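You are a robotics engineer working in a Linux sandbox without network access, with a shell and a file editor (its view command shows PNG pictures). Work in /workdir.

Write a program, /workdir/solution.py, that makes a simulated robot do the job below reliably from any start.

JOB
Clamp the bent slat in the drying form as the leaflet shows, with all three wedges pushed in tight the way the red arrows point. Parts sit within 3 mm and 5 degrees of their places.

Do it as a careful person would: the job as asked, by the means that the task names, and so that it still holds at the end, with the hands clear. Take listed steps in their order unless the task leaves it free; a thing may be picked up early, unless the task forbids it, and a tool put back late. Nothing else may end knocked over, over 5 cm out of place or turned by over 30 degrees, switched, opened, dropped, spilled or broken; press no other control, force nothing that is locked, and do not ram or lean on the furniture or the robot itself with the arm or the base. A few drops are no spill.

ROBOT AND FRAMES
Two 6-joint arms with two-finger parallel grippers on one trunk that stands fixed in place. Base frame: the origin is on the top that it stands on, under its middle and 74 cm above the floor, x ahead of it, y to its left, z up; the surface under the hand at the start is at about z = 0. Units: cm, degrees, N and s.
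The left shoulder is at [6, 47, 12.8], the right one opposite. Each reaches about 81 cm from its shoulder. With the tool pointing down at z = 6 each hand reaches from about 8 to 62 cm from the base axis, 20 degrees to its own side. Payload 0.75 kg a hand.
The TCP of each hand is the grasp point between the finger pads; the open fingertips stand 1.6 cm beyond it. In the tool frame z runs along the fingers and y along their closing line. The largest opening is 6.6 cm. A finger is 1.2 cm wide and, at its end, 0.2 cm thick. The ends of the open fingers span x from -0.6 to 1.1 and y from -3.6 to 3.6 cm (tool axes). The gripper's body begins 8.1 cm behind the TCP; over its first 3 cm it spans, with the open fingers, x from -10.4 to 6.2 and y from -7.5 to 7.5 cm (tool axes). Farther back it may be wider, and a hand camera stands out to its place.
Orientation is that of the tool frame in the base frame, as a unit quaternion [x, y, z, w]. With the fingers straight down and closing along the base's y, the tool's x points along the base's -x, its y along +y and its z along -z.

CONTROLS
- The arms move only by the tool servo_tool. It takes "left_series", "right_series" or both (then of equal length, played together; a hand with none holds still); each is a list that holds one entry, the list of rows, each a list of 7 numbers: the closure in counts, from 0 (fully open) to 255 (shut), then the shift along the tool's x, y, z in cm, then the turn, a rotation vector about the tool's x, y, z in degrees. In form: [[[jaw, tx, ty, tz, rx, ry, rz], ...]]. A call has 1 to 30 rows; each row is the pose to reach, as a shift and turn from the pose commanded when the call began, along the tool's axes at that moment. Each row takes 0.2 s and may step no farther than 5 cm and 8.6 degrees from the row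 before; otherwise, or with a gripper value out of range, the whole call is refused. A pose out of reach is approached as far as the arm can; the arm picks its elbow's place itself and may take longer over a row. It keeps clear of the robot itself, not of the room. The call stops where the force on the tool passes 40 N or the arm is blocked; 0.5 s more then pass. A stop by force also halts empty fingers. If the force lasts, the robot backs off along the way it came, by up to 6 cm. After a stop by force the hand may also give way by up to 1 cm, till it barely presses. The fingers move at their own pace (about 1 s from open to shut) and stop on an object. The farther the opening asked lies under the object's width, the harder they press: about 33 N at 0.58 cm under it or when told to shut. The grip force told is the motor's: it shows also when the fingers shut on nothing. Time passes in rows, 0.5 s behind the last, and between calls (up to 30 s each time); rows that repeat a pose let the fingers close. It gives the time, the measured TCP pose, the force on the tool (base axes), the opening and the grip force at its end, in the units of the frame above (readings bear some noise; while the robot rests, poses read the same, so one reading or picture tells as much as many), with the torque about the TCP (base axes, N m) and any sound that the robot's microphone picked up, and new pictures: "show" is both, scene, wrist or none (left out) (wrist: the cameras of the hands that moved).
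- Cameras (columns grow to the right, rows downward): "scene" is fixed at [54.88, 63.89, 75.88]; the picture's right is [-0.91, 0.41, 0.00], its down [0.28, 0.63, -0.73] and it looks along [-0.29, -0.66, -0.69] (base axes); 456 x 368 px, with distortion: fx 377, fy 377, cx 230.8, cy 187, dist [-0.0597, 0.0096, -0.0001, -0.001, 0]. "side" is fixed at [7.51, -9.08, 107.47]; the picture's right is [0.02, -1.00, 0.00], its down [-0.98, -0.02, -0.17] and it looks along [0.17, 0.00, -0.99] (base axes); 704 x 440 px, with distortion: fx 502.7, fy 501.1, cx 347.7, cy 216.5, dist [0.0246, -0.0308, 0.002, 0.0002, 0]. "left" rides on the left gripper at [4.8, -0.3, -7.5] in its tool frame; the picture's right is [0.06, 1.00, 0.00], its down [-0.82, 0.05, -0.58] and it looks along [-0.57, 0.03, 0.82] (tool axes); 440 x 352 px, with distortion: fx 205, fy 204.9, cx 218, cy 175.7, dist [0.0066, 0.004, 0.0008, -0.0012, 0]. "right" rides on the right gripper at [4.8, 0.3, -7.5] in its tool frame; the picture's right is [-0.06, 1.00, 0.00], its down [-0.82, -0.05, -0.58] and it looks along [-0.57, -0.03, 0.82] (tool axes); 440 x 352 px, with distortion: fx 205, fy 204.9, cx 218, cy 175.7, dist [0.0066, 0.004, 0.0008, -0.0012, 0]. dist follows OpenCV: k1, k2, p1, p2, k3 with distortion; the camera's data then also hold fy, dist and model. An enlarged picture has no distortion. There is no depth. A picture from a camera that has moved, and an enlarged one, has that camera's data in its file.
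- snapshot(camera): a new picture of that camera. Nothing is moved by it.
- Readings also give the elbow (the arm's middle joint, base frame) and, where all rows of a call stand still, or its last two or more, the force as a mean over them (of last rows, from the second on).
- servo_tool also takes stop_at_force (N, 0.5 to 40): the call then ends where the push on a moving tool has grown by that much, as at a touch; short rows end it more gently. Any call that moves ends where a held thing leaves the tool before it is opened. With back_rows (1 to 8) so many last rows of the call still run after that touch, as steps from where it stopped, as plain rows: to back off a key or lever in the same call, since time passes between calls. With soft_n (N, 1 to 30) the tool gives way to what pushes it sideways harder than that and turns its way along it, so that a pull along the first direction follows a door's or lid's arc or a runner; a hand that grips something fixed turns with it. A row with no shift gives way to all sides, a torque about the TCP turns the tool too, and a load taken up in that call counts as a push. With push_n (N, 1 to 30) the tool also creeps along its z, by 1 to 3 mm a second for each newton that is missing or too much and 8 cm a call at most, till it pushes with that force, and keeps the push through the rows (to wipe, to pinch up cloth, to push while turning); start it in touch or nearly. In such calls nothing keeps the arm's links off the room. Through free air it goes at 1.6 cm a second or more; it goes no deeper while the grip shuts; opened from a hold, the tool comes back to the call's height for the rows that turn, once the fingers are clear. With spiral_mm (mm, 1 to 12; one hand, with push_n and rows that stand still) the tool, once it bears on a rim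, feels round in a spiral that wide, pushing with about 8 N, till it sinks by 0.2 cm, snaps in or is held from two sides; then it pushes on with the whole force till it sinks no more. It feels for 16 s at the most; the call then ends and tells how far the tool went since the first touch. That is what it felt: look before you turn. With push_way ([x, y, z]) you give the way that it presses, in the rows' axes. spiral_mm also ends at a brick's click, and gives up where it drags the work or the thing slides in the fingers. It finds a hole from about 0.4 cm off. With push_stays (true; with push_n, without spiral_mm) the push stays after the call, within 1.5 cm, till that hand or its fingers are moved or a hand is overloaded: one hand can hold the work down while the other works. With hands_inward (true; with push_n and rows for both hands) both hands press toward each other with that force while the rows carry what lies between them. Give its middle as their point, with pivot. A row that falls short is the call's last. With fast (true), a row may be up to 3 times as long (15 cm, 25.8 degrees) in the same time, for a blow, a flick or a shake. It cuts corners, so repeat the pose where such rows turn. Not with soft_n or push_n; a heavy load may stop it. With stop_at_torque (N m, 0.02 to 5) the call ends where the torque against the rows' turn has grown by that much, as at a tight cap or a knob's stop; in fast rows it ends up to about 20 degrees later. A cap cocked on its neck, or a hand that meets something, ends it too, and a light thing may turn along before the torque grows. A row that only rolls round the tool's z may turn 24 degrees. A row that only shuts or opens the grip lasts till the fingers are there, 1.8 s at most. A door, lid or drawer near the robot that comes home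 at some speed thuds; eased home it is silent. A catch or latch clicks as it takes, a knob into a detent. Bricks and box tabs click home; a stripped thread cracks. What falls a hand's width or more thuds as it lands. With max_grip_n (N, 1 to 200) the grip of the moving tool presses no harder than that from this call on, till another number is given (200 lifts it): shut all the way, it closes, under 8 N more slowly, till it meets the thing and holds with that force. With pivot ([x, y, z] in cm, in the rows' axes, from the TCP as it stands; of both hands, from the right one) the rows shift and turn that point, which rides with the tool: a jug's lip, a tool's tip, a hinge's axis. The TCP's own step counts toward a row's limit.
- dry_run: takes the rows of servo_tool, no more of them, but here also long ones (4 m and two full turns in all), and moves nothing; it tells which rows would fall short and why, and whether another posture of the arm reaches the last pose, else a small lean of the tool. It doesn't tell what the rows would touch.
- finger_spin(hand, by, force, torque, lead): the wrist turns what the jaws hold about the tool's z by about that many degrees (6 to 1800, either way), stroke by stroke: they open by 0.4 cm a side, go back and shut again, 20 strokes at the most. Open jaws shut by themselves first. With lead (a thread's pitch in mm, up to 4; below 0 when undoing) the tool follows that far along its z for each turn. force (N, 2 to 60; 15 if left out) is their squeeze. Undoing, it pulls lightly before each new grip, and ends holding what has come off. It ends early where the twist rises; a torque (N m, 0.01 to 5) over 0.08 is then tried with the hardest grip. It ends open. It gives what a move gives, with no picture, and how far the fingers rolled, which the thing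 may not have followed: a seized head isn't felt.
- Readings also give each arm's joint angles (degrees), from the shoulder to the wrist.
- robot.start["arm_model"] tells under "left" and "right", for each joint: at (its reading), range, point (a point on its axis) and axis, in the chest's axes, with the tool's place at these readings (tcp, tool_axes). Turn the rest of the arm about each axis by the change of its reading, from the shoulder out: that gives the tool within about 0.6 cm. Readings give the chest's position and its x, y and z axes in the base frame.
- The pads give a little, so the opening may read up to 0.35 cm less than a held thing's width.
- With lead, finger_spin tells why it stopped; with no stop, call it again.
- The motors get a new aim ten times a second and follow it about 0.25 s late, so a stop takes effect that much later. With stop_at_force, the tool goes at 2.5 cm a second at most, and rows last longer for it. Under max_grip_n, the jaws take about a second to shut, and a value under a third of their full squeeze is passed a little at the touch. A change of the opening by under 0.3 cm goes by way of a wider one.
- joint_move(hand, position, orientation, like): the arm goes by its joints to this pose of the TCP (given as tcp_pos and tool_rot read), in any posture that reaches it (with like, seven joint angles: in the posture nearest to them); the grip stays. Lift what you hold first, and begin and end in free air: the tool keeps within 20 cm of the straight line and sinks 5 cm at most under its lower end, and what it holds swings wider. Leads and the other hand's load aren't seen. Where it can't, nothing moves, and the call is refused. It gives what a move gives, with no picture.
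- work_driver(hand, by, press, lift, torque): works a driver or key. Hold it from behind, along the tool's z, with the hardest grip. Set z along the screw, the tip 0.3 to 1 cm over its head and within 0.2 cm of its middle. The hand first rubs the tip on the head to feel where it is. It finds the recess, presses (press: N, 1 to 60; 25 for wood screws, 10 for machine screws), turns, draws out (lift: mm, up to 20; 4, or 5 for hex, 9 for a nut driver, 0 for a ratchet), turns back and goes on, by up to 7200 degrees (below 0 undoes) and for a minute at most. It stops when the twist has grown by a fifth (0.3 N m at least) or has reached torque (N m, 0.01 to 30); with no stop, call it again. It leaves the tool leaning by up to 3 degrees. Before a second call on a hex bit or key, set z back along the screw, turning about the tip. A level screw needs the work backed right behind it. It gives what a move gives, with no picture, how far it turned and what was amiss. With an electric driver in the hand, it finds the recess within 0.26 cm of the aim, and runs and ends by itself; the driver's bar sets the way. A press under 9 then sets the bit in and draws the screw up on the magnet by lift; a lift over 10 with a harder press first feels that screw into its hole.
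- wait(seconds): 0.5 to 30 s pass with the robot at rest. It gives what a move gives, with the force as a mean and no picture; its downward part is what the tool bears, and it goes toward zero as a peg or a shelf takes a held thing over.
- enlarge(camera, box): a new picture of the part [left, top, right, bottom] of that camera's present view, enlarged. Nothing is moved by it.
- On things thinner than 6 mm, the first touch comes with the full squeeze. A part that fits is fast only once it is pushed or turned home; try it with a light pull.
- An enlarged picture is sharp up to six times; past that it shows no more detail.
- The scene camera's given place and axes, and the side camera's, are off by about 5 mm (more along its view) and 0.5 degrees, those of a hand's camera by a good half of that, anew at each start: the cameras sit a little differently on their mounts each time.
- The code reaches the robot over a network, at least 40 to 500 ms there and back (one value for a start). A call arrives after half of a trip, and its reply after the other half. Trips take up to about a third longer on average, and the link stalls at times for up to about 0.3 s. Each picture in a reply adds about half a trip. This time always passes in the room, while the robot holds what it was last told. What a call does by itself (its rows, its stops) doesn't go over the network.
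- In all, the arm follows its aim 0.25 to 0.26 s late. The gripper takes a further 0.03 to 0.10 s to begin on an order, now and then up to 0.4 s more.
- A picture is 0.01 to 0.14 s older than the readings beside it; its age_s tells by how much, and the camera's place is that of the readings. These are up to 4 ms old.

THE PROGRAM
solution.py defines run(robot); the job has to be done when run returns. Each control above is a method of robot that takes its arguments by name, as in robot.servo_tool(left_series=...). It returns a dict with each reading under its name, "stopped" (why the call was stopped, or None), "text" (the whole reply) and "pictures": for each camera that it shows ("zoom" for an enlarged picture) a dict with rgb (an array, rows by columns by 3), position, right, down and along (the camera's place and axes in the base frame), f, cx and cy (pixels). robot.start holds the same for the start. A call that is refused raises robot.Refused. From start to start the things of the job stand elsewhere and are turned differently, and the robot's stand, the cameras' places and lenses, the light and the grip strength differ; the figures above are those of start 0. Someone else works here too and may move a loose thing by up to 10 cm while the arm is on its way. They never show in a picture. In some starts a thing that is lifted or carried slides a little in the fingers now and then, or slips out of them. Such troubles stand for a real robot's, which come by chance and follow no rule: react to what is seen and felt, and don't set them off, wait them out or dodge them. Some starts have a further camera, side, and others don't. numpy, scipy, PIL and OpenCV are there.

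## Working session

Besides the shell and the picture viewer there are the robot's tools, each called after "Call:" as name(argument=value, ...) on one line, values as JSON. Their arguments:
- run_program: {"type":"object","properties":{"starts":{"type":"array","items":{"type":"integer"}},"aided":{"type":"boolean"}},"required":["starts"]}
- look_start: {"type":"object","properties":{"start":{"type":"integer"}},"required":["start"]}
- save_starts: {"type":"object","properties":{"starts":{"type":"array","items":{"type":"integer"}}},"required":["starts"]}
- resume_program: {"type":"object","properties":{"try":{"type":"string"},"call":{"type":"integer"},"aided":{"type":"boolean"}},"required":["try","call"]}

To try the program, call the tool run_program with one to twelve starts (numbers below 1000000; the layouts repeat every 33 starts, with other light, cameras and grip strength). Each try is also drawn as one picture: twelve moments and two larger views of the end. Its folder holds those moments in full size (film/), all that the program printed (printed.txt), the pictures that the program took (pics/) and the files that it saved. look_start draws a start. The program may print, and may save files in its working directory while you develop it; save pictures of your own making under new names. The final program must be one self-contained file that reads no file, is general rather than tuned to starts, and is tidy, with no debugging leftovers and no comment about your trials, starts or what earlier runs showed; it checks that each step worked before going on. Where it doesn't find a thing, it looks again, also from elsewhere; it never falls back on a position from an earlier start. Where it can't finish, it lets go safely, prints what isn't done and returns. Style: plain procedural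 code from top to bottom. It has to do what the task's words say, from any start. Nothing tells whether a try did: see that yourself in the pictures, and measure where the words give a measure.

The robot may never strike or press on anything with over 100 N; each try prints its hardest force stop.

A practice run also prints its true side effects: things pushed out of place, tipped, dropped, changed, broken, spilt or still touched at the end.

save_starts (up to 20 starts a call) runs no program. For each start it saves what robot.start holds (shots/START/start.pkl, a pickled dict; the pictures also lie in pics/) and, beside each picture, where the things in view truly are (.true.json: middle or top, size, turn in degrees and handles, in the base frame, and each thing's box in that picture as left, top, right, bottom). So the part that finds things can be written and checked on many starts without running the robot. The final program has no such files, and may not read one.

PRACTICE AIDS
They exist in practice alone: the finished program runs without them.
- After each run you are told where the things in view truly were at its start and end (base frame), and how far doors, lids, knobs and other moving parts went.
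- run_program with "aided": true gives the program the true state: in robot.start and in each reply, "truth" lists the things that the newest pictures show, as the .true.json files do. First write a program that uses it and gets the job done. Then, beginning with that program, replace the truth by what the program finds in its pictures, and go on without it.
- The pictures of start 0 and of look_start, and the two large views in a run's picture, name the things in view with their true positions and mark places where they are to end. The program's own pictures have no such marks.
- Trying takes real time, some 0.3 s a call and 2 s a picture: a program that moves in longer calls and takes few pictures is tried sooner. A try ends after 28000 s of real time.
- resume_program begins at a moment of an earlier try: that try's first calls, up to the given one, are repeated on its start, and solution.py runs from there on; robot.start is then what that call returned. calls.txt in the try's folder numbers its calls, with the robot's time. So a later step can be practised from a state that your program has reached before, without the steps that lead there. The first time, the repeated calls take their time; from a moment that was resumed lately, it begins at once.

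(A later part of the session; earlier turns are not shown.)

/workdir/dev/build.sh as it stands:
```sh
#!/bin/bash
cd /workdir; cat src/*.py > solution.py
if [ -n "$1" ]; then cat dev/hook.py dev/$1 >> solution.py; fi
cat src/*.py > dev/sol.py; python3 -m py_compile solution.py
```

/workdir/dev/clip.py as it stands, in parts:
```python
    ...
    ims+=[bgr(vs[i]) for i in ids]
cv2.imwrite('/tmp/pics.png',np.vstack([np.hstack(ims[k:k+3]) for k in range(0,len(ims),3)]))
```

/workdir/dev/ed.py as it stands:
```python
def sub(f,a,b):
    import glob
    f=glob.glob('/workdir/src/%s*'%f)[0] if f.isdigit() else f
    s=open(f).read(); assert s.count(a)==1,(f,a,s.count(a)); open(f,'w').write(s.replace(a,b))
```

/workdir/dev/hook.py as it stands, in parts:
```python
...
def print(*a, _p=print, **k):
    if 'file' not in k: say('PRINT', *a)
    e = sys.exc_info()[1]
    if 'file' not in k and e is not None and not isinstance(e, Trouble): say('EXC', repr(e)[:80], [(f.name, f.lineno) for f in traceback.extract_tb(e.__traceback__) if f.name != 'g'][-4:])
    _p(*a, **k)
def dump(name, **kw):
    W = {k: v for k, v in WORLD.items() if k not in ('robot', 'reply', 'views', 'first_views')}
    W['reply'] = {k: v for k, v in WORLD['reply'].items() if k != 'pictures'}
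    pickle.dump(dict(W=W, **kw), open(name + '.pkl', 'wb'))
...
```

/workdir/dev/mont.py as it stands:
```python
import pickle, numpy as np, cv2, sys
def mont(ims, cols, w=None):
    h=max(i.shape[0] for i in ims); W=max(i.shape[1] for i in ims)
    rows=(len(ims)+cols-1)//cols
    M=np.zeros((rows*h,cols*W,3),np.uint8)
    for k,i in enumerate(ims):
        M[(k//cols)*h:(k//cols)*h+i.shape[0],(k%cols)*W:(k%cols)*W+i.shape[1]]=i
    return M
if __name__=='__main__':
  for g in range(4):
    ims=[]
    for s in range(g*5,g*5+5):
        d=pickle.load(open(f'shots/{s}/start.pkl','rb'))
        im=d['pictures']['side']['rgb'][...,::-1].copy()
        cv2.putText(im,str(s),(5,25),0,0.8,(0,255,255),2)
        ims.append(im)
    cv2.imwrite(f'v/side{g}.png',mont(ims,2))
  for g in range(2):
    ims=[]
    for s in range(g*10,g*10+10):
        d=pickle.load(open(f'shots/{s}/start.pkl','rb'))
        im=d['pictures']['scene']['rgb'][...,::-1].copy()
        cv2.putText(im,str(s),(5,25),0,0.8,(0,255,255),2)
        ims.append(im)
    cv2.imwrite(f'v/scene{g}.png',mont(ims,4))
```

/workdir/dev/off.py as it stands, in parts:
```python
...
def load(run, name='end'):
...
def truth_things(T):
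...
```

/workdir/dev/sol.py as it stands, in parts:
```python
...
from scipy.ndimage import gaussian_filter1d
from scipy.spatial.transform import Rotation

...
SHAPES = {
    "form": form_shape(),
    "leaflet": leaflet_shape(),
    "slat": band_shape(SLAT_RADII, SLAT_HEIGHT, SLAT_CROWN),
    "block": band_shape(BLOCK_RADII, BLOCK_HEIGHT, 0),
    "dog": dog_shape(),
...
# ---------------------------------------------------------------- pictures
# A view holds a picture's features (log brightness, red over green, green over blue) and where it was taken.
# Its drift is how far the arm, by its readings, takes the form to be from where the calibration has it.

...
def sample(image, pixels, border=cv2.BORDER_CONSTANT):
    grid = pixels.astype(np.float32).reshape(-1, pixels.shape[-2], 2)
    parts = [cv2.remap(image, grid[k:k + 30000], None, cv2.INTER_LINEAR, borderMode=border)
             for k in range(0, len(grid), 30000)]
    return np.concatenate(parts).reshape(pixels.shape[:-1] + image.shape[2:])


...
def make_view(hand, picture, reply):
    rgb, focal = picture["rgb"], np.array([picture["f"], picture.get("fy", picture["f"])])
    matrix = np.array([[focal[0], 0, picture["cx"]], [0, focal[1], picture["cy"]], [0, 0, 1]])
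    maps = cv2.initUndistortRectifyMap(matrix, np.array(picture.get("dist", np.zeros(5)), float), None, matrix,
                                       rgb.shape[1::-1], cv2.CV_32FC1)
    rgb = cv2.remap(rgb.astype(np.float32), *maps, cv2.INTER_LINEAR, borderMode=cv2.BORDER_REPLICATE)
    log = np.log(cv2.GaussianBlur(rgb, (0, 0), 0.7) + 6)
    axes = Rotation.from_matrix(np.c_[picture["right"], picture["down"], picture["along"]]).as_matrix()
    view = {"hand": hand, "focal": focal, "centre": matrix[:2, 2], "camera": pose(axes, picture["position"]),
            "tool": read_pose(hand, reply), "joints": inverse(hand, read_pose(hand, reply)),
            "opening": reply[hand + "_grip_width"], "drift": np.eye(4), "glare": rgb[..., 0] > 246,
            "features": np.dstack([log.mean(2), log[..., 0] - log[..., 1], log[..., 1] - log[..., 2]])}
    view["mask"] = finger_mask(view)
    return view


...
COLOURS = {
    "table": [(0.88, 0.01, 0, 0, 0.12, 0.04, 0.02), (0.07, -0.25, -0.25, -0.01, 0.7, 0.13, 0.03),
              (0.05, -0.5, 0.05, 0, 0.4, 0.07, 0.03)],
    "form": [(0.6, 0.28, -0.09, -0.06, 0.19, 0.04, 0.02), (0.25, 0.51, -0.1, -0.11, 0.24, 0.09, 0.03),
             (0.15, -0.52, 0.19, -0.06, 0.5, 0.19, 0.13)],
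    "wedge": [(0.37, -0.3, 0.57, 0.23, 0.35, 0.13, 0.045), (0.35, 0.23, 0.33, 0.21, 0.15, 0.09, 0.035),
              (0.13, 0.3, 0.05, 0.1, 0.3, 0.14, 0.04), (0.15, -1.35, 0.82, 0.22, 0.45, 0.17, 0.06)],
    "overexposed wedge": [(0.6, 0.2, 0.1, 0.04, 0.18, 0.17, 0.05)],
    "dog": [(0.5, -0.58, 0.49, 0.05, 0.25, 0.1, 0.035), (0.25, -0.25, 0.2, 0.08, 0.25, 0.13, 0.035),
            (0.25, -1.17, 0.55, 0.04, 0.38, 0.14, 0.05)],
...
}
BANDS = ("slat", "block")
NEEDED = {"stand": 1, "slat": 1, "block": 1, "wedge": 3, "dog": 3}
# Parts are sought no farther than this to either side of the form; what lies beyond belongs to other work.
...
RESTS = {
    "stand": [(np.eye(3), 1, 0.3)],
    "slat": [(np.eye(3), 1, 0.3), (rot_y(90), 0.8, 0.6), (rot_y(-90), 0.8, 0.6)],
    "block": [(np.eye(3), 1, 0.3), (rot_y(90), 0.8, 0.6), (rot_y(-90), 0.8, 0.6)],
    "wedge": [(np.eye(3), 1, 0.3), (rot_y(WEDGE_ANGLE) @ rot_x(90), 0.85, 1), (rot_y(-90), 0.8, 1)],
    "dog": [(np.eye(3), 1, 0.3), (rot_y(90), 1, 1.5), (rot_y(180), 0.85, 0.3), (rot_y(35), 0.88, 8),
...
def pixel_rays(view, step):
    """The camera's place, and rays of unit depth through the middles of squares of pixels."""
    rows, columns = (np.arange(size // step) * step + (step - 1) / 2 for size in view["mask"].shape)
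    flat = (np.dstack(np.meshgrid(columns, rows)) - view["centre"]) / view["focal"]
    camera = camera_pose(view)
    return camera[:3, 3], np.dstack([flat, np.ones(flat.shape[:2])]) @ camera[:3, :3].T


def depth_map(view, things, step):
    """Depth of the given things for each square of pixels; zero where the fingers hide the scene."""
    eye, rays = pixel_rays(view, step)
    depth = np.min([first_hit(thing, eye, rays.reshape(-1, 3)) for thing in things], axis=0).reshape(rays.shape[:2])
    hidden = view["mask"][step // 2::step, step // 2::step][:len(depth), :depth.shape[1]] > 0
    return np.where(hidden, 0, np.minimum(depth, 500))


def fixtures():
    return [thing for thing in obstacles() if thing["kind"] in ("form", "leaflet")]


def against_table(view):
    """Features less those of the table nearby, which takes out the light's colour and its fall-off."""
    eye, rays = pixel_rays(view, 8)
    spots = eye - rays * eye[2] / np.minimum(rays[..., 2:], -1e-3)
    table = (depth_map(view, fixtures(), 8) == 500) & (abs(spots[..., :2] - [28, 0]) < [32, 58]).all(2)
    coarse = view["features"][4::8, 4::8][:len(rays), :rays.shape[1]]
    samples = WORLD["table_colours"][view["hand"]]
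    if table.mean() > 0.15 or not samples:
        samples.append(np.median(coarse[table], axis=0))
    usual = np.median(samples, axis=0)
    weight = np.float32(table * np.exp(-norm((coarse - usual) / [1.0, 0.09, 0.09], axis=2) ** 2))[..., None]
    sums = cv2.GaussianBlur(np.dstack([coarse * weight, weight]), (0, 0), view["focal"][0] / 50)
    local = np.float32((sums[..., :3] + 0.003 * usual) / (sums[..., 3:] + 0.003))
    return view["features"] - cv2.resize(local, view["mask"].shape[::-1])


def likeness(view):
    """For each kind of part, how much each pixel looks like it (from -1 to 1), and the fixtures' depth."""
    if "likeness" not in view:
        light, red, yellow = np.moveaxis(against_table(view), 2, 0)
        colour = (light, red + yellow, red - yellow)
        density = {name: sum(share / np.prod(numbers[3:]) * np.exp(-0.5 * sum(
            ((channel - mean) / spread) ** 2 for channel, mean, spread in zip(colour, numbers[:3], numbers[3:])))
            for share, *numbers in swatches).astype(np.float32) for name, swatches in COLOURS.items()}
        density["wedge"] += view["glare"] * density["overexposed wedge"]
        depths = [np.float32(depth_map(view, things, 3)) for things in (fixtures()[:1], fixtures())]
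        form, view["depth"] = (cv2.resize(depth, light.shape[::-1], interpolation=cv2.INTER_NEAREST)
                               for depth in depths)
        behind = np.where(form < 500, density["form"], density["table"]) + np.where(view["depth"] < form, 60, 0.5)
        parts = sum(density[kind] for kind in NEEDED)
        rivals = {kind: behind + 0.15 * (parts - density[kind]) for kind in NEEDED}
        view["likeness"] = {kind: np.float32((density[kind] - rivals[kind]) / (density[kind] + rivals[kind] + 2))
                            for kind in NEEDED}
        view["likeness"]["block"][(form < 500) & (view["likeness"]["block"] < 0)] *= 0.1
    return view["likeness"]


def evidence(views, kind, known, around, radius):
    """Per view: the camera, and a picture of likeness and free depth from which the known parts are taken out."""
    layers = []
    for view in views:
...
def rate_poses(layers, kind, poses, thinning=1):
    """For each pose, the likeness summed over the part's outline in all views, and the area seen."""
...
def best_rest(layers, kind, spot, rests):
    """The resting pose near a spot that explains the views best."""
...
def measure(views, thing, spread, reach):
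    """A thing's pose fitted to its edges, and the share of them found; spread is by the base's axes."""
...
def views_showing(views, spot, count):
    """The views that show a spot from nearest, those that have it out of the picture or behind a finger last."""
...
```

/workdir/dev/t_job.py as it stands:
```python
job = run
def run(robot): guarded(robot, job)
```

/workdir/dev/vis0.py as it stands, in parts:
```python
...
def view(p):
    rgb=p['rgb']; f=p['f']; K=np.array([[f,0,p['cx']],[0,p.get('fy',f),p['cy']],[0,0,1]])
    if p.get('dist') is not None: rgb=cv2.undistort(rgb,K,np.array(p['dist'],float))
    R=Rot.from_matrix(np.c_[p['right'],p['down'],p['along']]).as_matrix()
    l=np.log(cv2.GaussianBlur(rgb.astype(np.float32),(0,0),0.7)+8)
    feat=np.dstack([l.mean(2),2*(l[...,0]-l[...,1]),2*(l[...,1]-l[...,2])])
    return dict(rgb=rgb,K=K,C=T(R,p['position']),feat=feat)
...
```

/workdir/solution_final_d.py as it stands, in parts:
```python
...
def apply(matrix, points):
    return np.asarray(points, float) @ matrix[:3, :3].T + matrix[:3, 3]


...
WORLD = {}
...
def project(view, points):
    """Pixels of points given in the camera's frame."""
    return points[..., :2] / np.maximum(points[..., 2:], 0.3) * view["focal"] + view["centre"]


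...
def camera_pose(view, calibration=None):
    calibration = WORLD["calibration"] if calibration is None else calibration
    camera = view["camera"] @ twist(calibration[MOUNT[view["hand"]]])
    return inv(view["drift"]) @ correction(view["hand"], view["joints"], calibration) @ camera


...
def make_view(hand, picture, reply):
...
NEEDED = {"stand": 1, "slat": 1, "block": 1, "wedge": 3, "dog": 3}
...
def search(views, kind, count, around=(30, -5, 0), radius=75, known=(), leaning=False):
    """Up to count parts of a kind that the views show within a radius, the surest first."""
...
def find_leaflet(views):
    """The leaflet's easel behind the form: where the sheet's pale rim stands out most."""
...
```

```bash
cd /workdir && cat > dev/bench.py <<'E'
# usage: bench.py SOURCE.py OUTNAME GAIN [filter]
import sys,os,glob,pickle,json,importlib.util,multiprocessing as mp
os.environ['OMP_NUM_THREADS']=os.environ['OPENBLAS_NUM_THREADS']='1'
spec=importlib.util.spec_from_file_location('sol',sys.argv[1]); m=importlib.util.module_from_spec(spec); sys.modules['sol']=m; spec.loader.exec_module(m)
sys.path.insert(0,'/workdir/dev')
from off import *
cv2.setNumThreads(1)
def truth(n):
    T={}
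    for f in glob.glob(f'/workdir/shots/{n%33}/pics/*.true.json'):
        for t in json.load(open(f))['things']: T[(t['name'],tuple(t['centre']))]=t
    return [t for t in truth_things(list(T.values())) if t['kind'] in NEEDED]
def prepare(f,gain=1):
    d=pickle.load(open(f,'rb')); WORLD.clear(); WORLD.update(d['W']); WORLD.update(things=[],held={},table_colours={'left':[],'right':[]})
    vs=[]
    for k,(hand,pic,rep) in enumerate(d['views']):
        pic={**pic,'rgb':np.uint8(np.clip(pic['rgb']*gain,0,255))}; v=make_view(hand,pic,rep); v['id']=k; v['rgb']=pic['rgb']; vs.append(v)
    first=[vs[k] for k in (2,6,7,8,9,10,11,12,13,17,18,19,20)]
    WORLD['things'].append(find_leaflet(first[:8]))
    return d,vs,first,truth(d['start'])
def one(f):
    d,vs,first,T=prepare(f,float(sys.argv[3])); res=[]
    for kind,n in NEEDED.items():
        r=search(first,kind,n,known=WORLD['things']); WORLD['things']+=r; used=[]
        for t in T:
            if t['kind']==kind:
                hit=[x for x in r if norm(x['pose'][:3,3]-t['pose'][:3,3])<1.6]; used+=hit
                res.append((kind,tuple(t['pose'][:2,3].round(0)),hit[0]['trust'] if hit else 0,True))
        res+=[(kind,tuple(x['pose'][:2,3].round(0)),x['trust'],False) for x in r if not any(x is u for u in used)]
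    for k in range(21,len(vs)-1):
        for t in T:
            ps=[apply(inv(camera_pose(v)),t['pose'][:3,3]) for v in vs[k:k+2]]
            if t['kind']!='stand' and all(p[2]<40 and norm(project(v,p)-[220,115])<45 for p,v in zip(ps,vs[k:k+2])):
                r=search(vs[k:k+2],t['kind'],1,t['pose'][:3,3],5,[x for x in T if x is not t],True)
                res.append(('pair%d '%k+t['kind'],tuple(t['pose'][:2,3].round(0)),r[0]['trust'] if r and norm(r[0]['pose'][:3,3]-t['pose'][:3,3])<1.6 else 0,True))
    return os.path.basename(f)[:-4],res
if __name__=='__main__':
    fs=[f for f in sorted(glob.glob('/workdir/dev/bench/*.pkl')) if len(sys.argv)<5 or any(a in f for a in sys.argv[4:])]
    R=dict(mp.Pool(2).map(one,fs,1)); pickle.dump(R,open(f'/tmp/bench_{sys.argv[2]}.pkl','wb'))
    for name,res in R.items():
        bad=['%s%s(%d,%d) %.2f'%('' if ok else 'FALSE ',k,*p,t) for k,p,t,ok in res if not ok or t<0.4 and k!='stand']
        if bad: print(name,'; '.join(bad))
    for kind in NEEDED:
        ts=np.array([t for res in R.values() for k,p,t,ok in res if ok and k==kind]); print(kind,len(ts),'mean %.3f'%ts.mean(),'p10 %.2f'%np.percentile(ts,10),'<.36:',(ts<.36).sum(),'missed:',(ts==0).sum())
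E
cd dev; time python3 bench.py ../solution_final_d.py old 1
```

```text
020_start5 dog(32,-22) 0.26
063_start330 dog(45,-16) 0.00; dog(47,-12) 0.00; FALSE dog(46,-14) 0.27
063_start358 block(48,34) 0.00; pair33 slat(31,23) 0.00
065_start1004 dog(13,-23) 0.37
065_start1011 dog(9,-8) 0.00; dog(18,-41) 0.18; FALSE dog(7,-5) 0.36; pair21 dog(18,-41) 0.35; pair29 dog(18,-41) 0.28; pair37 dog(18,-41) 0.36
065_start1012 block(43,30) 0.00; pair27 block(43,30) 0.00
065_start1015 dog(48,-1) 0.33
065_start1016 dog(23,-46) 0.00; FALSE dog(9,46) 0.23; pair29 dog(23,-46) 0.00
065_start124 wedge(13,-13) 0.00; dog(48,-1) 0.38
065_start30 dog(36,-22) 0.36
stand 31 mean 0.667 p10 0.49 <.36: 0 missed: 0
slat 31 mean 0.674 p10 0.59 <.36: 0 missed: 0
block 31 mean 0.651 p10 0.54 <.36: 2 missed: 2
wedge 93 mean 0.721 p10 0.59 <.36: 1 missed: 1
dog 93 mean 0.560 p10 0.39 <.36: 7 missed: 4
real	1m39.285s
user	3m11.050s
sys	0m1.455s
```

```bash
cd /workdir && grep -n "glare\|against_table\|^import\|^from" src/*.py; python3 - <<'E'
import sys; sys.path.insert(0,'dev')
from ed import sub
sub('30','''"drift": np.eye(4), "glare": rgb[..., 0] > 246,''','''"drift": np.eye(4), "channels": log[..., ::-1],''')
sub('30','''# A view holds a picture's features (log brightness, red over green, green over blue) and where it was taken.
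''','''# A view holds a picture's channels (log blue, green and red), its features (log brightness, red over green, green
# over blue) and where it was taken.
''')
sub('40','''    "overexposed wedge": [(0.6, 0.2, 0.1, 0.04, 0.18, 0.17, 0.05)],
''','')
sub('40','''BANDS = ("slat", "block")
''','''COLOUR_TO_CHANNELS = np.array([[1, -1 / 2, 1 / 6], [1, 0, -1 / 3], [1, 1 / 2, 1 / 6]])
CLIPPED = np.log(253)
BANDS = ("slat", "block")
''')
s=open('src/40_finding.py').read()
a=s.index('def against_table'); b=s.index('        depths = [np.float32')
s=s[:a]+'''def against_table(view):
    """Channels less those of the table nearby, which takes out the light's colour and its fall-off.

    Where the table is overexposed, its clipped channels are made up from its colour elsewhere.
    """
    eye, rays = pixel_rays(view, 8)
    spots = eye - rays * eye[2] / np.minimum(rays[..., 2:], -1e-3)
    table = (depth_map(view, fixtures(), 8) == 500) & (abs(spots[..., :2] - [28, 0]) < [32, 58]).all(2)
    coarse = view["channels"][4::8, 4::8][:len(rays), :rays.shape[1]]
    steps, samples = np.diff(coarse, prepend=0), WORLD["table_colours"][view["hand"]]
    if table.mean() > 0.15 or not samples:
        limit = max(CLIPPED - 0.03, np.percentile(coarse[table].sum(1), 10) / 3)
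        samples.append(np.median(steps[table & ((coarse.max(2) < CLIPPED - 0.03) | (coarse.mean(2) <= np.percentile(coarse[table].mean(1), 10)))], axis=0))
    usual = np.median(samples, axis=0)
    steps = np.where(coarse > CLIPPED, np.maximum(steps, usual), steps)
    weight = np.float32(table * np.exp(-norm((steps - usual) / [1.0, 0.09, 0.09], axis=2) ** 2))[..., None]
    sums = cv2.GaussianBlur(np.float32(np.dstack([steps * weight, weight])), (0, 0), view["focal"][0] / 50)
    local = np.float32(np.cumsum((sums[..., :3] + 0.003 * usual) / (sums[..., 3:] + 0.003), axis=2))
    return view["channels"] - cv2.resize(local, view["mask"].shape[::-1])


def swatch_density(channels, clipped, swatch):
    """How well each pixel fits a swatch, channel by channel; a clipped one only tells that it is at least so bright."""
    axes = COLOUR_TO_CHANNELS * swatch[4:]
    root, mean = np.float32(np.linalg.cholesky(axes @ axes.T)), np.float32(COLOUR_TO_CHANNELS @ swatch[1:4])
    density, scores = swatch[0] / 2, []
    for k in range(3):
        score = (channels[..., k] - mean[k] - sum(map(np.multiply, root[k], scores))) / root[k, k]
        fit = np.exp(-score ** 2 / 2) / root[k, k]
        fit[clipped[..., k]] = ndtr(-score[clipped[..., k]]) / 0.12
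        density, scores = density * fit, scores + [np.where(clipped[..., k], np.maximum(score, 0), score)]
    return density


def likeness(view):
    """For each kind of part, how much each pixel looks like it (from -1 to 1), and the fixtures' depth."""
    if "likeness" not in view:
        channels, clipped = against_table(view), view["channels"] > CLIPPED
        density = {name: sum(swatch_density(channels, clipped, swatch) for swatch in swatches)
                   for name, swatches in COLOURS.items()}
'''+s[b:]
s=s.replace('''        limit = max(CLIPPED - 0.03, np.percentile(coarse[table].sum(1), 10) / 3)
        samples.append(np.median(steps[table & ((coarse.max(2) < CLIPPED - 0.03) | (coarse.mean(2) <= np.percentile(coarse[table].mean(1), 10)))], axis=0))
''','''        darkest = coarse.mean(2) <= np.percentile(coarse.mean(2)[table], 10)
        samples.append(np.median(steps[table & (darkest | (coarse.max(2) < CLIPPED - 0.03))], axis=0))
''')
open('src/40_finding.py','w').write(s)
E
sed -i 's/^from scipy.spatial.transform import Rotation/from scipy.spatial.transform import Rotation\nfrom scipy.special import ndtr/' src/10_geometry.py; head -20 src/10_geometry.py
cat src/*.py > dev/sol.py; cd dev; time python3 bench.py sol.py new 1
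```

```text
src/10_geometry.py:7:import itertools
src/10_geometry.py:9:import cv2
src/10_geometry.py:10:import numpy as np
src/10_geometry.py:11:from numpy.linalg import inv, norm
src/10_geometry.py:12:from scipy.ndimage import gaussian_filter1d
src/10_geometry.py:13:from scipy.spatial.transform import Rotation
src/30_views.py:53:            "opening": reply[hand + "_grip_width"], "drift": np.eye(4), "glare": rgb[..., 0] > 246,
src/40_finding.py:70:def against_table(view):
src/40_finding.py:89:        light, red, yellow = np.moveaxis(against_table(view), 2, 0)
src/40_finding.py:94:        density["wedge"] += view["glare"] * density["overexposed wedge"]
"""Clamps the bent slat in the drying form, in the leaflet's order: slat, curved block, three dogs, three wedges.

The hand cameras find the form, which also serves to calibrate both arms, and then the loose parts. Each part is
measured before it is gripped, again in the hand, and once more in its place. Poses are 4 x 4 matrices in the true
base frame; units are cm, degrees and N.
"""
import itertools

import cv2
import numpy as np
from numpy.linalg import inv, norm
from scipy.ndimage import gaussian_filter1d
from scipy.spatial.transform import Rotation
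from scipy.special import ndtr


class Trouble(Exception):
    """A step can't be finished; the text says what is amiss."""

multiprocessing.pool.RemoteTraceback: 
"""
Traceback (most recent call last):
  File "/workdir/dev/bench.py", line 24, in one
    r=search(first,kind,n,known=WORLD['things']); WORLD['things']+=r; used=[]
  File "/workdir/dev/sol.py", line 1283, in search
    layers = evidence(views, kind, known, around, radius)
  File "/workdir/dev/sol.py", line 1069, in evidence
    layer = np.dstack([likeness(view)[kind], view["depth"]])
                       ~~~~~~~~^^^^^^
  File "/workdir/dev/sol.py", line 1050, in likeness
    form, view["depth"] = (cv2.resize(depth, light.shape[::-1], interpolation=cv2.INTER_NEAREST)
    ^^^^^^^^^^^^^^^^^^^
  File "/workdir/dev/sol.py", line 1050, in <genexpr>
    form, view["depth"] = (cv2.resize(depth, light.shape[::-1], interpolation=cv2.INTER_NEAREST)
                                             ^^^^^
NameError: name 'light' is not defined. Did you mean: 'list'?
"""

The above exception was the direct cause of the following exception:

Traceback (most recent call last):
  File "/workdir/dev/bench.py", line 39, in <module>
    R=dict(mp.Pool(2).map(one,fs,1)); pickle.dump(R,open(f'/tmp/bench_{sys.argv[2]}.pkl','wb'))
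           ~~~~~~~~~~~~~~^^^^^^^^^^
NameError: name 'light' is not defined

real	0m11.909s
user	0m20.779s
sys	0m1.084s
```

```bash
cd /workdir && python3 - <<'E'
import sys; sys.path.insert(0,'dev')
from ed import sub
sub('40','cv2.resize(depth, light.shape[::-1], interpolation','cv2.resize(depth, view["mask"].shape[::-1], interpolation')
E
cat src/*.py > dev/sol.py; cd dev; time python3 bench.py sol.py new 1
```

```text
020_start5 dog(32,-22) 0.28
063_start330 dog(45,-16) 0.00; dog(47,-12) 0.00; FALSE dog(46,-14) 0.27
065_start1004 dog(13,-23) 0.37
065_start1011 dog(9,-8) 0.00; dog(18,-41) 0.17; FALSE dog(7,-5) 0.37; pair21 dog(18,-41) 0.35; pair29 dog(18,-41) 0.28; pair37 dog(18,-41) 0.35
065_start1015 dog(48,-1) 0.33
065_start1016 dog(23,-46) 0.00; FALSE dog(64,26) 0.17; pair29 dog(23,-46) 0.00
065_start124 wedge(13,-13) 0.32; dog(48,-1) 0.38
065_start30 dog(36,-22) 0.36
stand 31 mean 0.695 p10 0.56 <.36: 0 missed: 0
slat 31 mean 0.674 p10 0.59 <.36: 0 missed: 0
block 31 mean 0.667 p10 0.57 <.36: 0 missed: 0
wedge 93 mean 0.726 p10 0.59 <.36: 1 missed: 0
dog 93 mean 0.561 p10 0.38 <.36: 8 missed: 4
real	2m6.380s
user	3m59.557s
sys	0m1.297s
```

```bash
cd /workdir/dev && cat > crops.py <<'E'
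import sys; args=sys.argv[1:]; sys.argv=['x','/workdir/dev/sol.py']
from bench import *
rows=[]
for a in args:
    run,x,y=a.split(','); d,vs,first,T=prepare(f'/workdir/dev/bench/{run}.pkl')
    t=min(T,key=lambda t:norm(t['pose'][:2,3]-[float(x),float(y)])); kind=t['kind']
    for v in first: likeness(v)
    near=views_showing(first+vs[21:23]+vs[29:31],t['pose'][:3,3],7); top,bot=[],[]
    for v in near:
        p=apply(inv(camera_pose(v)),t['pose'][:3,3]); u=project(v,p); h=int(205*5.5/p[2])
        M=np.array([[h/45,0,u[0]-h],[0,h/45,u[1]-h]])
        im=cv2.warpAffine(v['rgb'][...,::-1].copy(),M,(90,90),flags=cv2.WARP_INVERSE_MAP|cv2.INTER_CUBIC); cv2.putText(im,str(v['id']),(1,9),0,.35,(0,255,255))
        L=cv2.warpAffine(likeness(v)[kind],M,(90,90),flags=cv2.WARP_INVERSE_MAP)
        top+=[im,cv2.applyColorMap(np.uint8(np.clip((L+1)*127,0,255)),cv2.COLORMAP_JET)]
    rows.append(np.hstack(top))
    others=[o for o in T if o is not t]
    lay=evidence(first,kind,others,t['pose'][:3,3],8); P,share=measure(views_showing([l[0] for l in lay],t['pose'][:3,3],5),t,[.4,.4,.1,.3,.3,5],.5); me,ar=rate_poses(lay,kind,P[None])
    b=best_rest(lay,kind,t['pose'][:3,3]*[1,1,0],RESTS[kind])
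    print(a,'true: merit %.1f area %.1f clarity %.2f share %.2f'%(me[0],ar[0],me[0]/(ar[0]+.4*7.6**1.5),share),'| best rest merit %.1f area %.1f tilt %.0f'%(b['merit'],b['area'],np.degrees(np.arccos(b['pose'][2,2]))))
cv2.imwrite('/tmp/pics.png',np.vstack(rows))
E
python3 crops.py 063_start330,45,-16 063_start330,47,-12 065_start1011,9,-8 065_start1011,18,-41 065_start1016,23,-46 065_start1015,48,-1 065_start124,13,-13 065_start1004,13,-23 020_start5,32,-22
```

```text
063_start330,45,-16 true: merit 43.3 area 69.3 clarity 0.56 share 0.66 | best rest merit 44.4 area 69.6 tilt 0
063_start330,47,-12 true: merit 30.0 area 74.4 clarity 0.36 share 0.41 | best rest merit 30.3 area 74.5 tilt 0
065_start1011,9,-8 true: merit 27.6 area 32.5 clarity 0.68 share 0.50 | best rest merit 29.4 area 39.1 tilt 90
065_start1011,18,-41 true: merit 3.2 area 19.8 clarity 0.12 share 0.51 | best rest merit 3.7 area 20.4 tilt 0
065_start1016,23,-46 true: merit 1.5 area 13.9 clarity 0.07 share 0.69 | best rest merit 1.5 area 13.9 tilt 0
065_start1015,48,-1 true: merit 56.7 area 94.0 clarity 0.55 share 0.48 | best rest merit 58.2 area 94.5 tilt 0
065_start124,13,-13 true: merit 10.8 area 70.8 clarity 0.14 share 0.88 | best rest merit 10.9 area 71.5 tilt 0
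065_start1004,13,-23 true: merit 11.6 area 26.9 clarity 0.33 share 0.63 | best rest merit 11.9 area 26.4 tilt 0
020_start5,32,-22 true: merit 2.3 area 95.7 clarity 0.02 share 0.34 | best rest merit 14.2 area 73.3 tilt 31
```

View /tmp/pics.png

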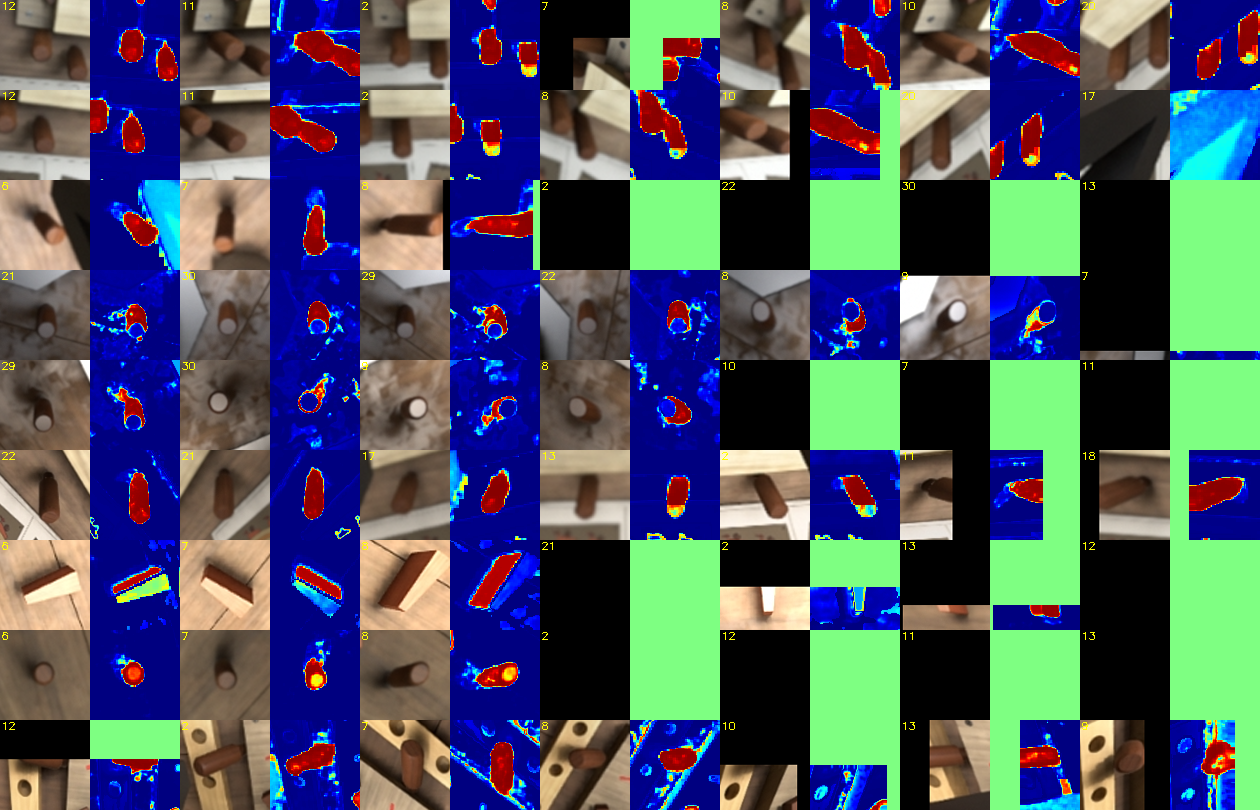

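```bash
cd /workdir && grep -n -A22 "^def prism_skin\|^def .*skin" src/10_geometry.py | head -70; cd dev; cat > tops.py <<'E'
import sys; sys.argv=['x','/workdir/dev/sol.py']
from bench import *
def tops(f):
    d,vs,first,T=prepare(f); out=[]
    for v in first+vs[21:]:
        A=None
        for t in T:
            if t['kind'] not in('dog','wedge','slat') or t['t'].get('tilt',0)>5: continue
            c=apply(t['pose'],{'dog':[0,0,3.8],'wedge':[-1.5,0,2.1],'slat':[0,0,2.3]}[t['kind']]); p=apply(inv(camera_pose(v)),c); u=project(v,p)
            if 2<p[2] and norm(p)<38 and (u>5).all() and (u<[435,347]).all() and v['mask'][int(u[1]),int(u[0])]==0:
                A=against_table(v) if A is None else A
                a=inv(COLOUR_TO_CHANNELS)@sample(A,u[None])[0]
                out.append((t['kind'],*a,sample(likeness(v)[t['kind']],u[None])[0],(sample(v['channels'],u[None])[0]>CLIPPED).sum(),d['start']))
    return out
if __name__=='__main__':
    R=sum(mp.Pool(2).map(tops,sorted(glob.glob('bench/*.pkl')),1),[])
    for kind in ('dog','wedge','slat'):
        A=np.array([r[1:] for r in R if r[0]==kind]); B=A[A[:,3]<0]; print(kind,len(A),'bad',len(B)); print(B[np.argsort(B[:,1])][::max(1,len(B)//22)])
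E
python3 tops.py
```

```text
138:def face_skin(corners, spacing):
139-    """Skin of a four-sided face whose corners run counter-clockwise as seen from outside."""
140-    a, b, c, d = np.array(corners, float)
141-    wide, high = max(1, round(norm(b - a + c - d) / 2 / spacing)), max(1, round(norm(d - a) / spacing))
142-    area = np.cross(c - a, d - b) / 2
143-    return [[*((a + (b - a) * u) * (1 - v) + (d + (c - d) * u) * v), *unit(area), norm(area) / wide / high]
144-            for u in (np.arange(wide) + 0.5) / wide for v in (np.arange(high) + 0.5) / high]
145-
146-
147-def prism_shape(outline, height, spacing, edge_spacing):
148-    """A loose part that is a prism; its outline pairs off from both ends into four-sided pieces."""
149-    low = np.c_[outline, np.full(len(outline), -height / 2)]
150-    high = low * [1, 1, -1]
151-    skin = []
152-    for k in range(len(outline)):
153-        skin += face_skin([low[k - 1], low[k], high[k], high[k - 1]], spacing)
154-    for k in range(len(outline) // 2 - 1):
155-        skin += face_skin(high[[k, k + 1, -k - 2, -k - 1]], spacing)
156-        skin += face_skin(low[[-k - 1, -k - 2, k + 1, k]], spacing)
157-    return {"solids": [(outline, -height / 2, height / 2)], "skin": np.array(skin),
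158-            "edges": prism_edges(outline, -height / 2, height / 2, edge_spacing)}
159-
160-
dog 274 bad 29
[[   0.61   -0.28    0.01   -0.93    0.   1011.  ]
 [   0.34   -0.25    0.04   -0.83    0.   1011.  ]
 [   0.32   -0.21    0.03   -0.88    0.   1011.  ]
 [   0.27   -0.2     0.03   -0.84    0.   1016.  ]
 [   0.32   -0.2     0.03   -0.88    0.   1011.  ]
 [   0.41   -0.19    0.02   -0.93    0.   1011.  ]
 [   0.13   -0.18    0.05   -0.42    0.   1016.  ]
 [   0.18   -0.17    0.07   -0.43    0.   1016.  ]
 [   0.34   -0.16    0.04   -0.78    0.   1011.  ]
 [   0.32   -0.15    0.05   -0.73    0.   1011.  ]
 [   0.34   -0.15    0.04   -0.79    0.   1011.  ]
 [   0.2    -0.15    0.08   -0.41    0.      8.  ]
 [   0.2    -0.13    0.08   -0.37    0.      3.  ]
 [   0.12   -0.13    0.11   -0.25    0.   1012.  ]
 [   0.17   -0.12    0.06   -0.37    0.      8.  ]
 [   0.24   -0.12    0.04   -0.65    0.   1016.  ]
 [   0.14   -0.09    0.09   -0.08    0.      7.  ]
 [   0.14   -0.08    0.08   -0.05    0.      7.  ]
 [   0.14   -0.08    0.09   -0.07    0.      7.  ]
 [   0.14   -0.08    0.1    -0.1     0.      7.  ]
 [   0.03   -0.07    0.04   -0.92    0.   1016.  ]
 [   0.22   -0.06    0.02   -0.63    0.      0.  ]
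 [   0.15   -0.06    0.1    -0.04    0.    124.  ]
 [  -0.01   -0.06    0.05   -0.45    0.   1015.  ]
 [   0.16   -0.05    0.03   -0.83    0.      0.  ]
 [   0.03   -0.04    0.05   -0.88    0.    124.  ]
 [  -0.23    0.09    0.03   -0.15    0.   1016.  ]
 [  -0.29    0.1     0.03   -0.08    0.    126.  ]
 [  -0.09    0.12    0.03   -0.19    0.    358.  ]]
wedge 243 bad 6
[[   0.19   -0.37   -0.02   -0.4     3.   1016.  ]
 [   0.22   -0.09   -0.04   -0.29    1.   1016.  ]
 [   0.2    -0.09   -0.04   -0.48    1.    124.  ]
 [   0.27   -0.04   -0.01   -0.04    1.     30.  ]
 [   0.29   -0.      0.04   -0.72    0.      2.  ]
 [   0.29   -0.      0.04   -0.66    0.      2.  ]]
slat 74 bad 12
[[   0.18   -0.43   -0.05   -0.86    3.    358.  ]
 [   0.17   -0.38   -0.11   -0.29    2.    358.  ]
 [  -0.07   -0.24   -0.2    -0.65    2.    358.  ]
 [   0.11   -0.2    -0.1    -0.95    1.   1016.  ]
 [   0.13   -0.16   -0.13   -0.75    1.   1016.  ]
 [   0.26   -0.1    -0.14   -0.3     0.   1011.  ]
 [   0.32   -0.05   -0.15   -0.47    0.   1011.  ]
 [   0.34   -0.02   -0.24   -0.3     1.    124.  ]
 [   0.43    0.12   -0.19   -0.31    1.      1.  ]
 [   0.02    0.21   -0.13   -0.26    0.   1016.  ]
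 [  -0.35    0.35   -0.12   -0.35    0.   1016.  ]
 [  -0.44    0.39   -0.1    -0.48    0.   1016.  ]]
```

```bash
cd /workdir && python3 - <<'E'
import sys; sys.path.insert(0,'dev')
from ed import sub
sub('40','''    """For each kind of part, how much each pixel looks like it (from -1 to 1), and the fixtures' depth."""''',
'''    """For each kind of part, how much each pixel looks like it (from -1 to 1); also the fixtures' depth and sheen."""''')
sub('40','''        view["likeness"]["block"][(form < 500) & (view["likeness"]["block"] < 0)] *= 0.1
''','''        view["likeness"]["block"][(form < 500) & (view["likeness"]["block"] < 0)] *= 0.1
        view["sheen"] = (form == 500) & (channels[..., 0] > np.maximum(channels[..., 2], 0.15))
''')
sub('40','''    """Per view: the camera, and a picture of likeness and free depth from which the known parts are taken out."""''',
'''    """Per view: the camera, and a picture of likeness, free depth and sheen with the known parts taken out."""''')
sub('40','''            layer = np.dstack([likeness(view)[kind], view["depth"]])
''','''            like = likeness(view)[kind]
            layer = np.dstack([like, view["depth"], view["sheen"] & (like < 0)])
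''')
sub('40','''    """For each pose, the likeness summed over the part's outline in all views, and the area seen."""
    skin = SHAPES[kind]["skin"][::thinning].astype(np.float32)
''','''    """For each pose, the likeness summed over the part's outline in all views, and the area seen.

    A level face may mirror the lamp; where it looks pale, it counts as not seen.
    """
    skin = SHAPES[kind]["skin"][::thinning].astype(np.float32)
    level = poses[:, 2, :3] @ skin[:, 3:6].T > 0.95
''')
sub('40','''        merit, area = merit + (weight''','''        weight *= 1 - level * found[..., 2]
        merit, area = merit + (weight''')
sub('40','(-0.3, 500))\n                cv2.polylines(layer, [hull], True, (-0.3, 500), 3)','(-0.3, 500, 0))\n                cv2.polylines(layer, [hull], True, (-0.3, 500, 0), 3)')
E
cat src/*.py > dev/sol.py; cd dev; time python3 bench.py sol.py new2 1; python3 bench.py ../solution_final_d.py old14 1.4 | tail -30 | cut -c1-200
```

```text
020_start5 dog(32,-22) 0.28
063_start330 dog(47,-12) 0.00; FALSE dog(46,-14) 0.27
065_start1004 dog(13,-23) 0.37
065_start1011 dog(9,-8) 0.00; dog(18,-41) 0.27; FALSE dog(7,-5) 0.37
065_start1015 dog(48,-1) 0.34
065_start1016 dog(23,-46) 0.37; pair29 dog(23,-46) 0.39
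065_start124 dog(48,-1) 0.38
065_start30 dog(36,-22) 0.36
stand 31 mean 0.697 p10 0.56 <.36: 0 missed: 0
slat 31 mean 0.689 p10 0.60 <.36: 0 missed: 0
block 31 mean 0.672 p10 0.58 <.36: 0 missed: 0
wedge 93 mean 0.731 p10 0.59 <.36: 0 missed: 0
dog 93 mean 0.575 p10 0.41 <.36: 6 missed: 2
011_start7 wedge(18,-25) 0.39
015_start7 wedge(18,-25) 0.40
020_start0 block(42,28) 0.00
020_start3 wedge(10,-7) 0.00; FALSE wedge(8,11) 0.29
020_start5 dog(32,-22) 0.28
022_start2 block(31,34) 0.35
029_start0 block(42,28) 0.00; FALSE block(38,-3) 0.15
029_start1 wedge(21,-22) 0.00; FALSE wedge(-10,-22) 0.23
039_start2 block(31,34) 0.33
050_start0 block(42,28) 0.00; FALSE block(37,-4) 0.17
054_start110 wedge(-1,-11) 0.26
063_start127 block(48,34) 0.39
063_start132 dog(47,-12) 0.38
063_start330 dog(45,-16) 0.00; dog(47,-12) 0.00; FALSE dog(46,-14) 0.26; FALSE dog(64,21) 0.16
063_start358 FALSE stand(60,41) 0.27; slat(31,23) 0.29; block(48,34) 0.00; wedge(47,-12) 0.33; dog(47,5) 0.00; FALSE dog(12,47) 0.38; pair33 slat(31,23) 0.00
065_start1004 dog(13,-23) 0.35
065_start1011 wedge(3,-19) 0.20; dog(9,-8) 0.00; dog(18,-41) 0.00; FALSE dog(-3,46) 0.29; FALSE dog(8,-6) 0.28; pair21 dog(18,-41) 0.35; pair29 dog(18,-41) 0.28; pair37 dog(18,-41) 0.34
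065_start1012 FALSE stand(67,42) 0.19; block(43,30) 0.00; FALSE block(-3,33) 0.16; wedge(11,-15) 0.00; FALSE wedge(-2,23) 0.27; pair27 block(43,30) 0.00
065_start1015 wedge(13,-13) 0.00; dog(48,-1) 0.33
065_start1016 slat(35,18) 0.00; block(44,31) 0.00; wedge(13,-34) 0.30; dog(22,-24) 0.00; dog(23,-46) 0.00; FALSE dog(8,44) 0.38; FALSE dog(4,-2) 0.32; pair29 dog(23,-46) 0.00
065_start114 block(30,36) 0.00; wedge(22,-27) 0.00; FALSE wedge(10,1) 0.29; dog(28,-46) 0.00; FALSE dog(4,-6) 0.28
065_start124 slat(30,22) 0.38; block(37,40) 0.39; dog(30,-30) 0.00; dog(14,-28) 0.00; dog(48,-1) 0.37; FALSE dog(30,-35) 0.42; FALSE dog(-5,-40) 0.28
065_start30 block(38,40) 0.00; FALSE block(54,-17) 0.23
stand 31 mean 0.326 p10 0.00 <.36: 13 missed: 9
slat 31 mean 0.546 p10 0.42 <.36: 2 missed: 1
block 31 mean 0.428 p10 0.00 <.36: 10 missed: 8
wedge 93 mean 0.604 p10 0.39 <.36: 9 missed: 5
dog 93 mean 0.511 p10 0.06 <.36: 13 missed: 10
real	2m10.351s
user	4m1.436s
sys	0m1.607s
```

```bash
cd /workdir/dev; python3 bench.py sol.py new14 1.4 | cut -c1-200
```

```text
020_start3 wedge(10,-7) 0.32
020_start5 dog(32,-22) 0.27
063_start132 dog(47,-12) 0.40
063_start330 dog(47,-12) 0.00; FALSE dog(46,-14) 0.28
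063_start358 slat(31,23) 0.24; block(48,34) 0.00; FALSE block(-11,-4) 0.15; dog(47,5) 0.31; pair33 slat(31,23) 0.35
065_start1004 dog(13,-23) 0.35
065_start1011 dog(9,-8) 0.00; dog(18,-41) 0.26; FALSE dog(7,-5) 0.37; pair29 dog(18,-41) 0.39
065_start1012 block(43,30) 0.25; wedge(11,-15) 0.39; pair27 block(43,30) 0.00
065_start1015 dog(48,-1) 0.34
065_start1016 wedge(19,-11) 0.37; dog(23,-46) 0.35; pair29 dog(23,-46) 0.38
065_start124 dog(48,-1) 0.38
065_start30 dog(36,-22) 0.36
stand 31 mean 0.658 p10 0.57 <.36: 0 missed: 0
slat 31 mean 0.654 p10 0.55 <.36: 1 missed: 0
block 31 mean 0.576 p10 0.48 <.36: 2 missed: 1
wedge 93 mean 0.669 p10 0.51 <.36: 1 missed: 0
dog 93 mean 0.555 p10 0.39 <.36: 9 missed: 2
```

```bash
cd /workdir && dev/build.sh t_job.py && cp -r src src_ctx12a
```

```text
(no output)
```

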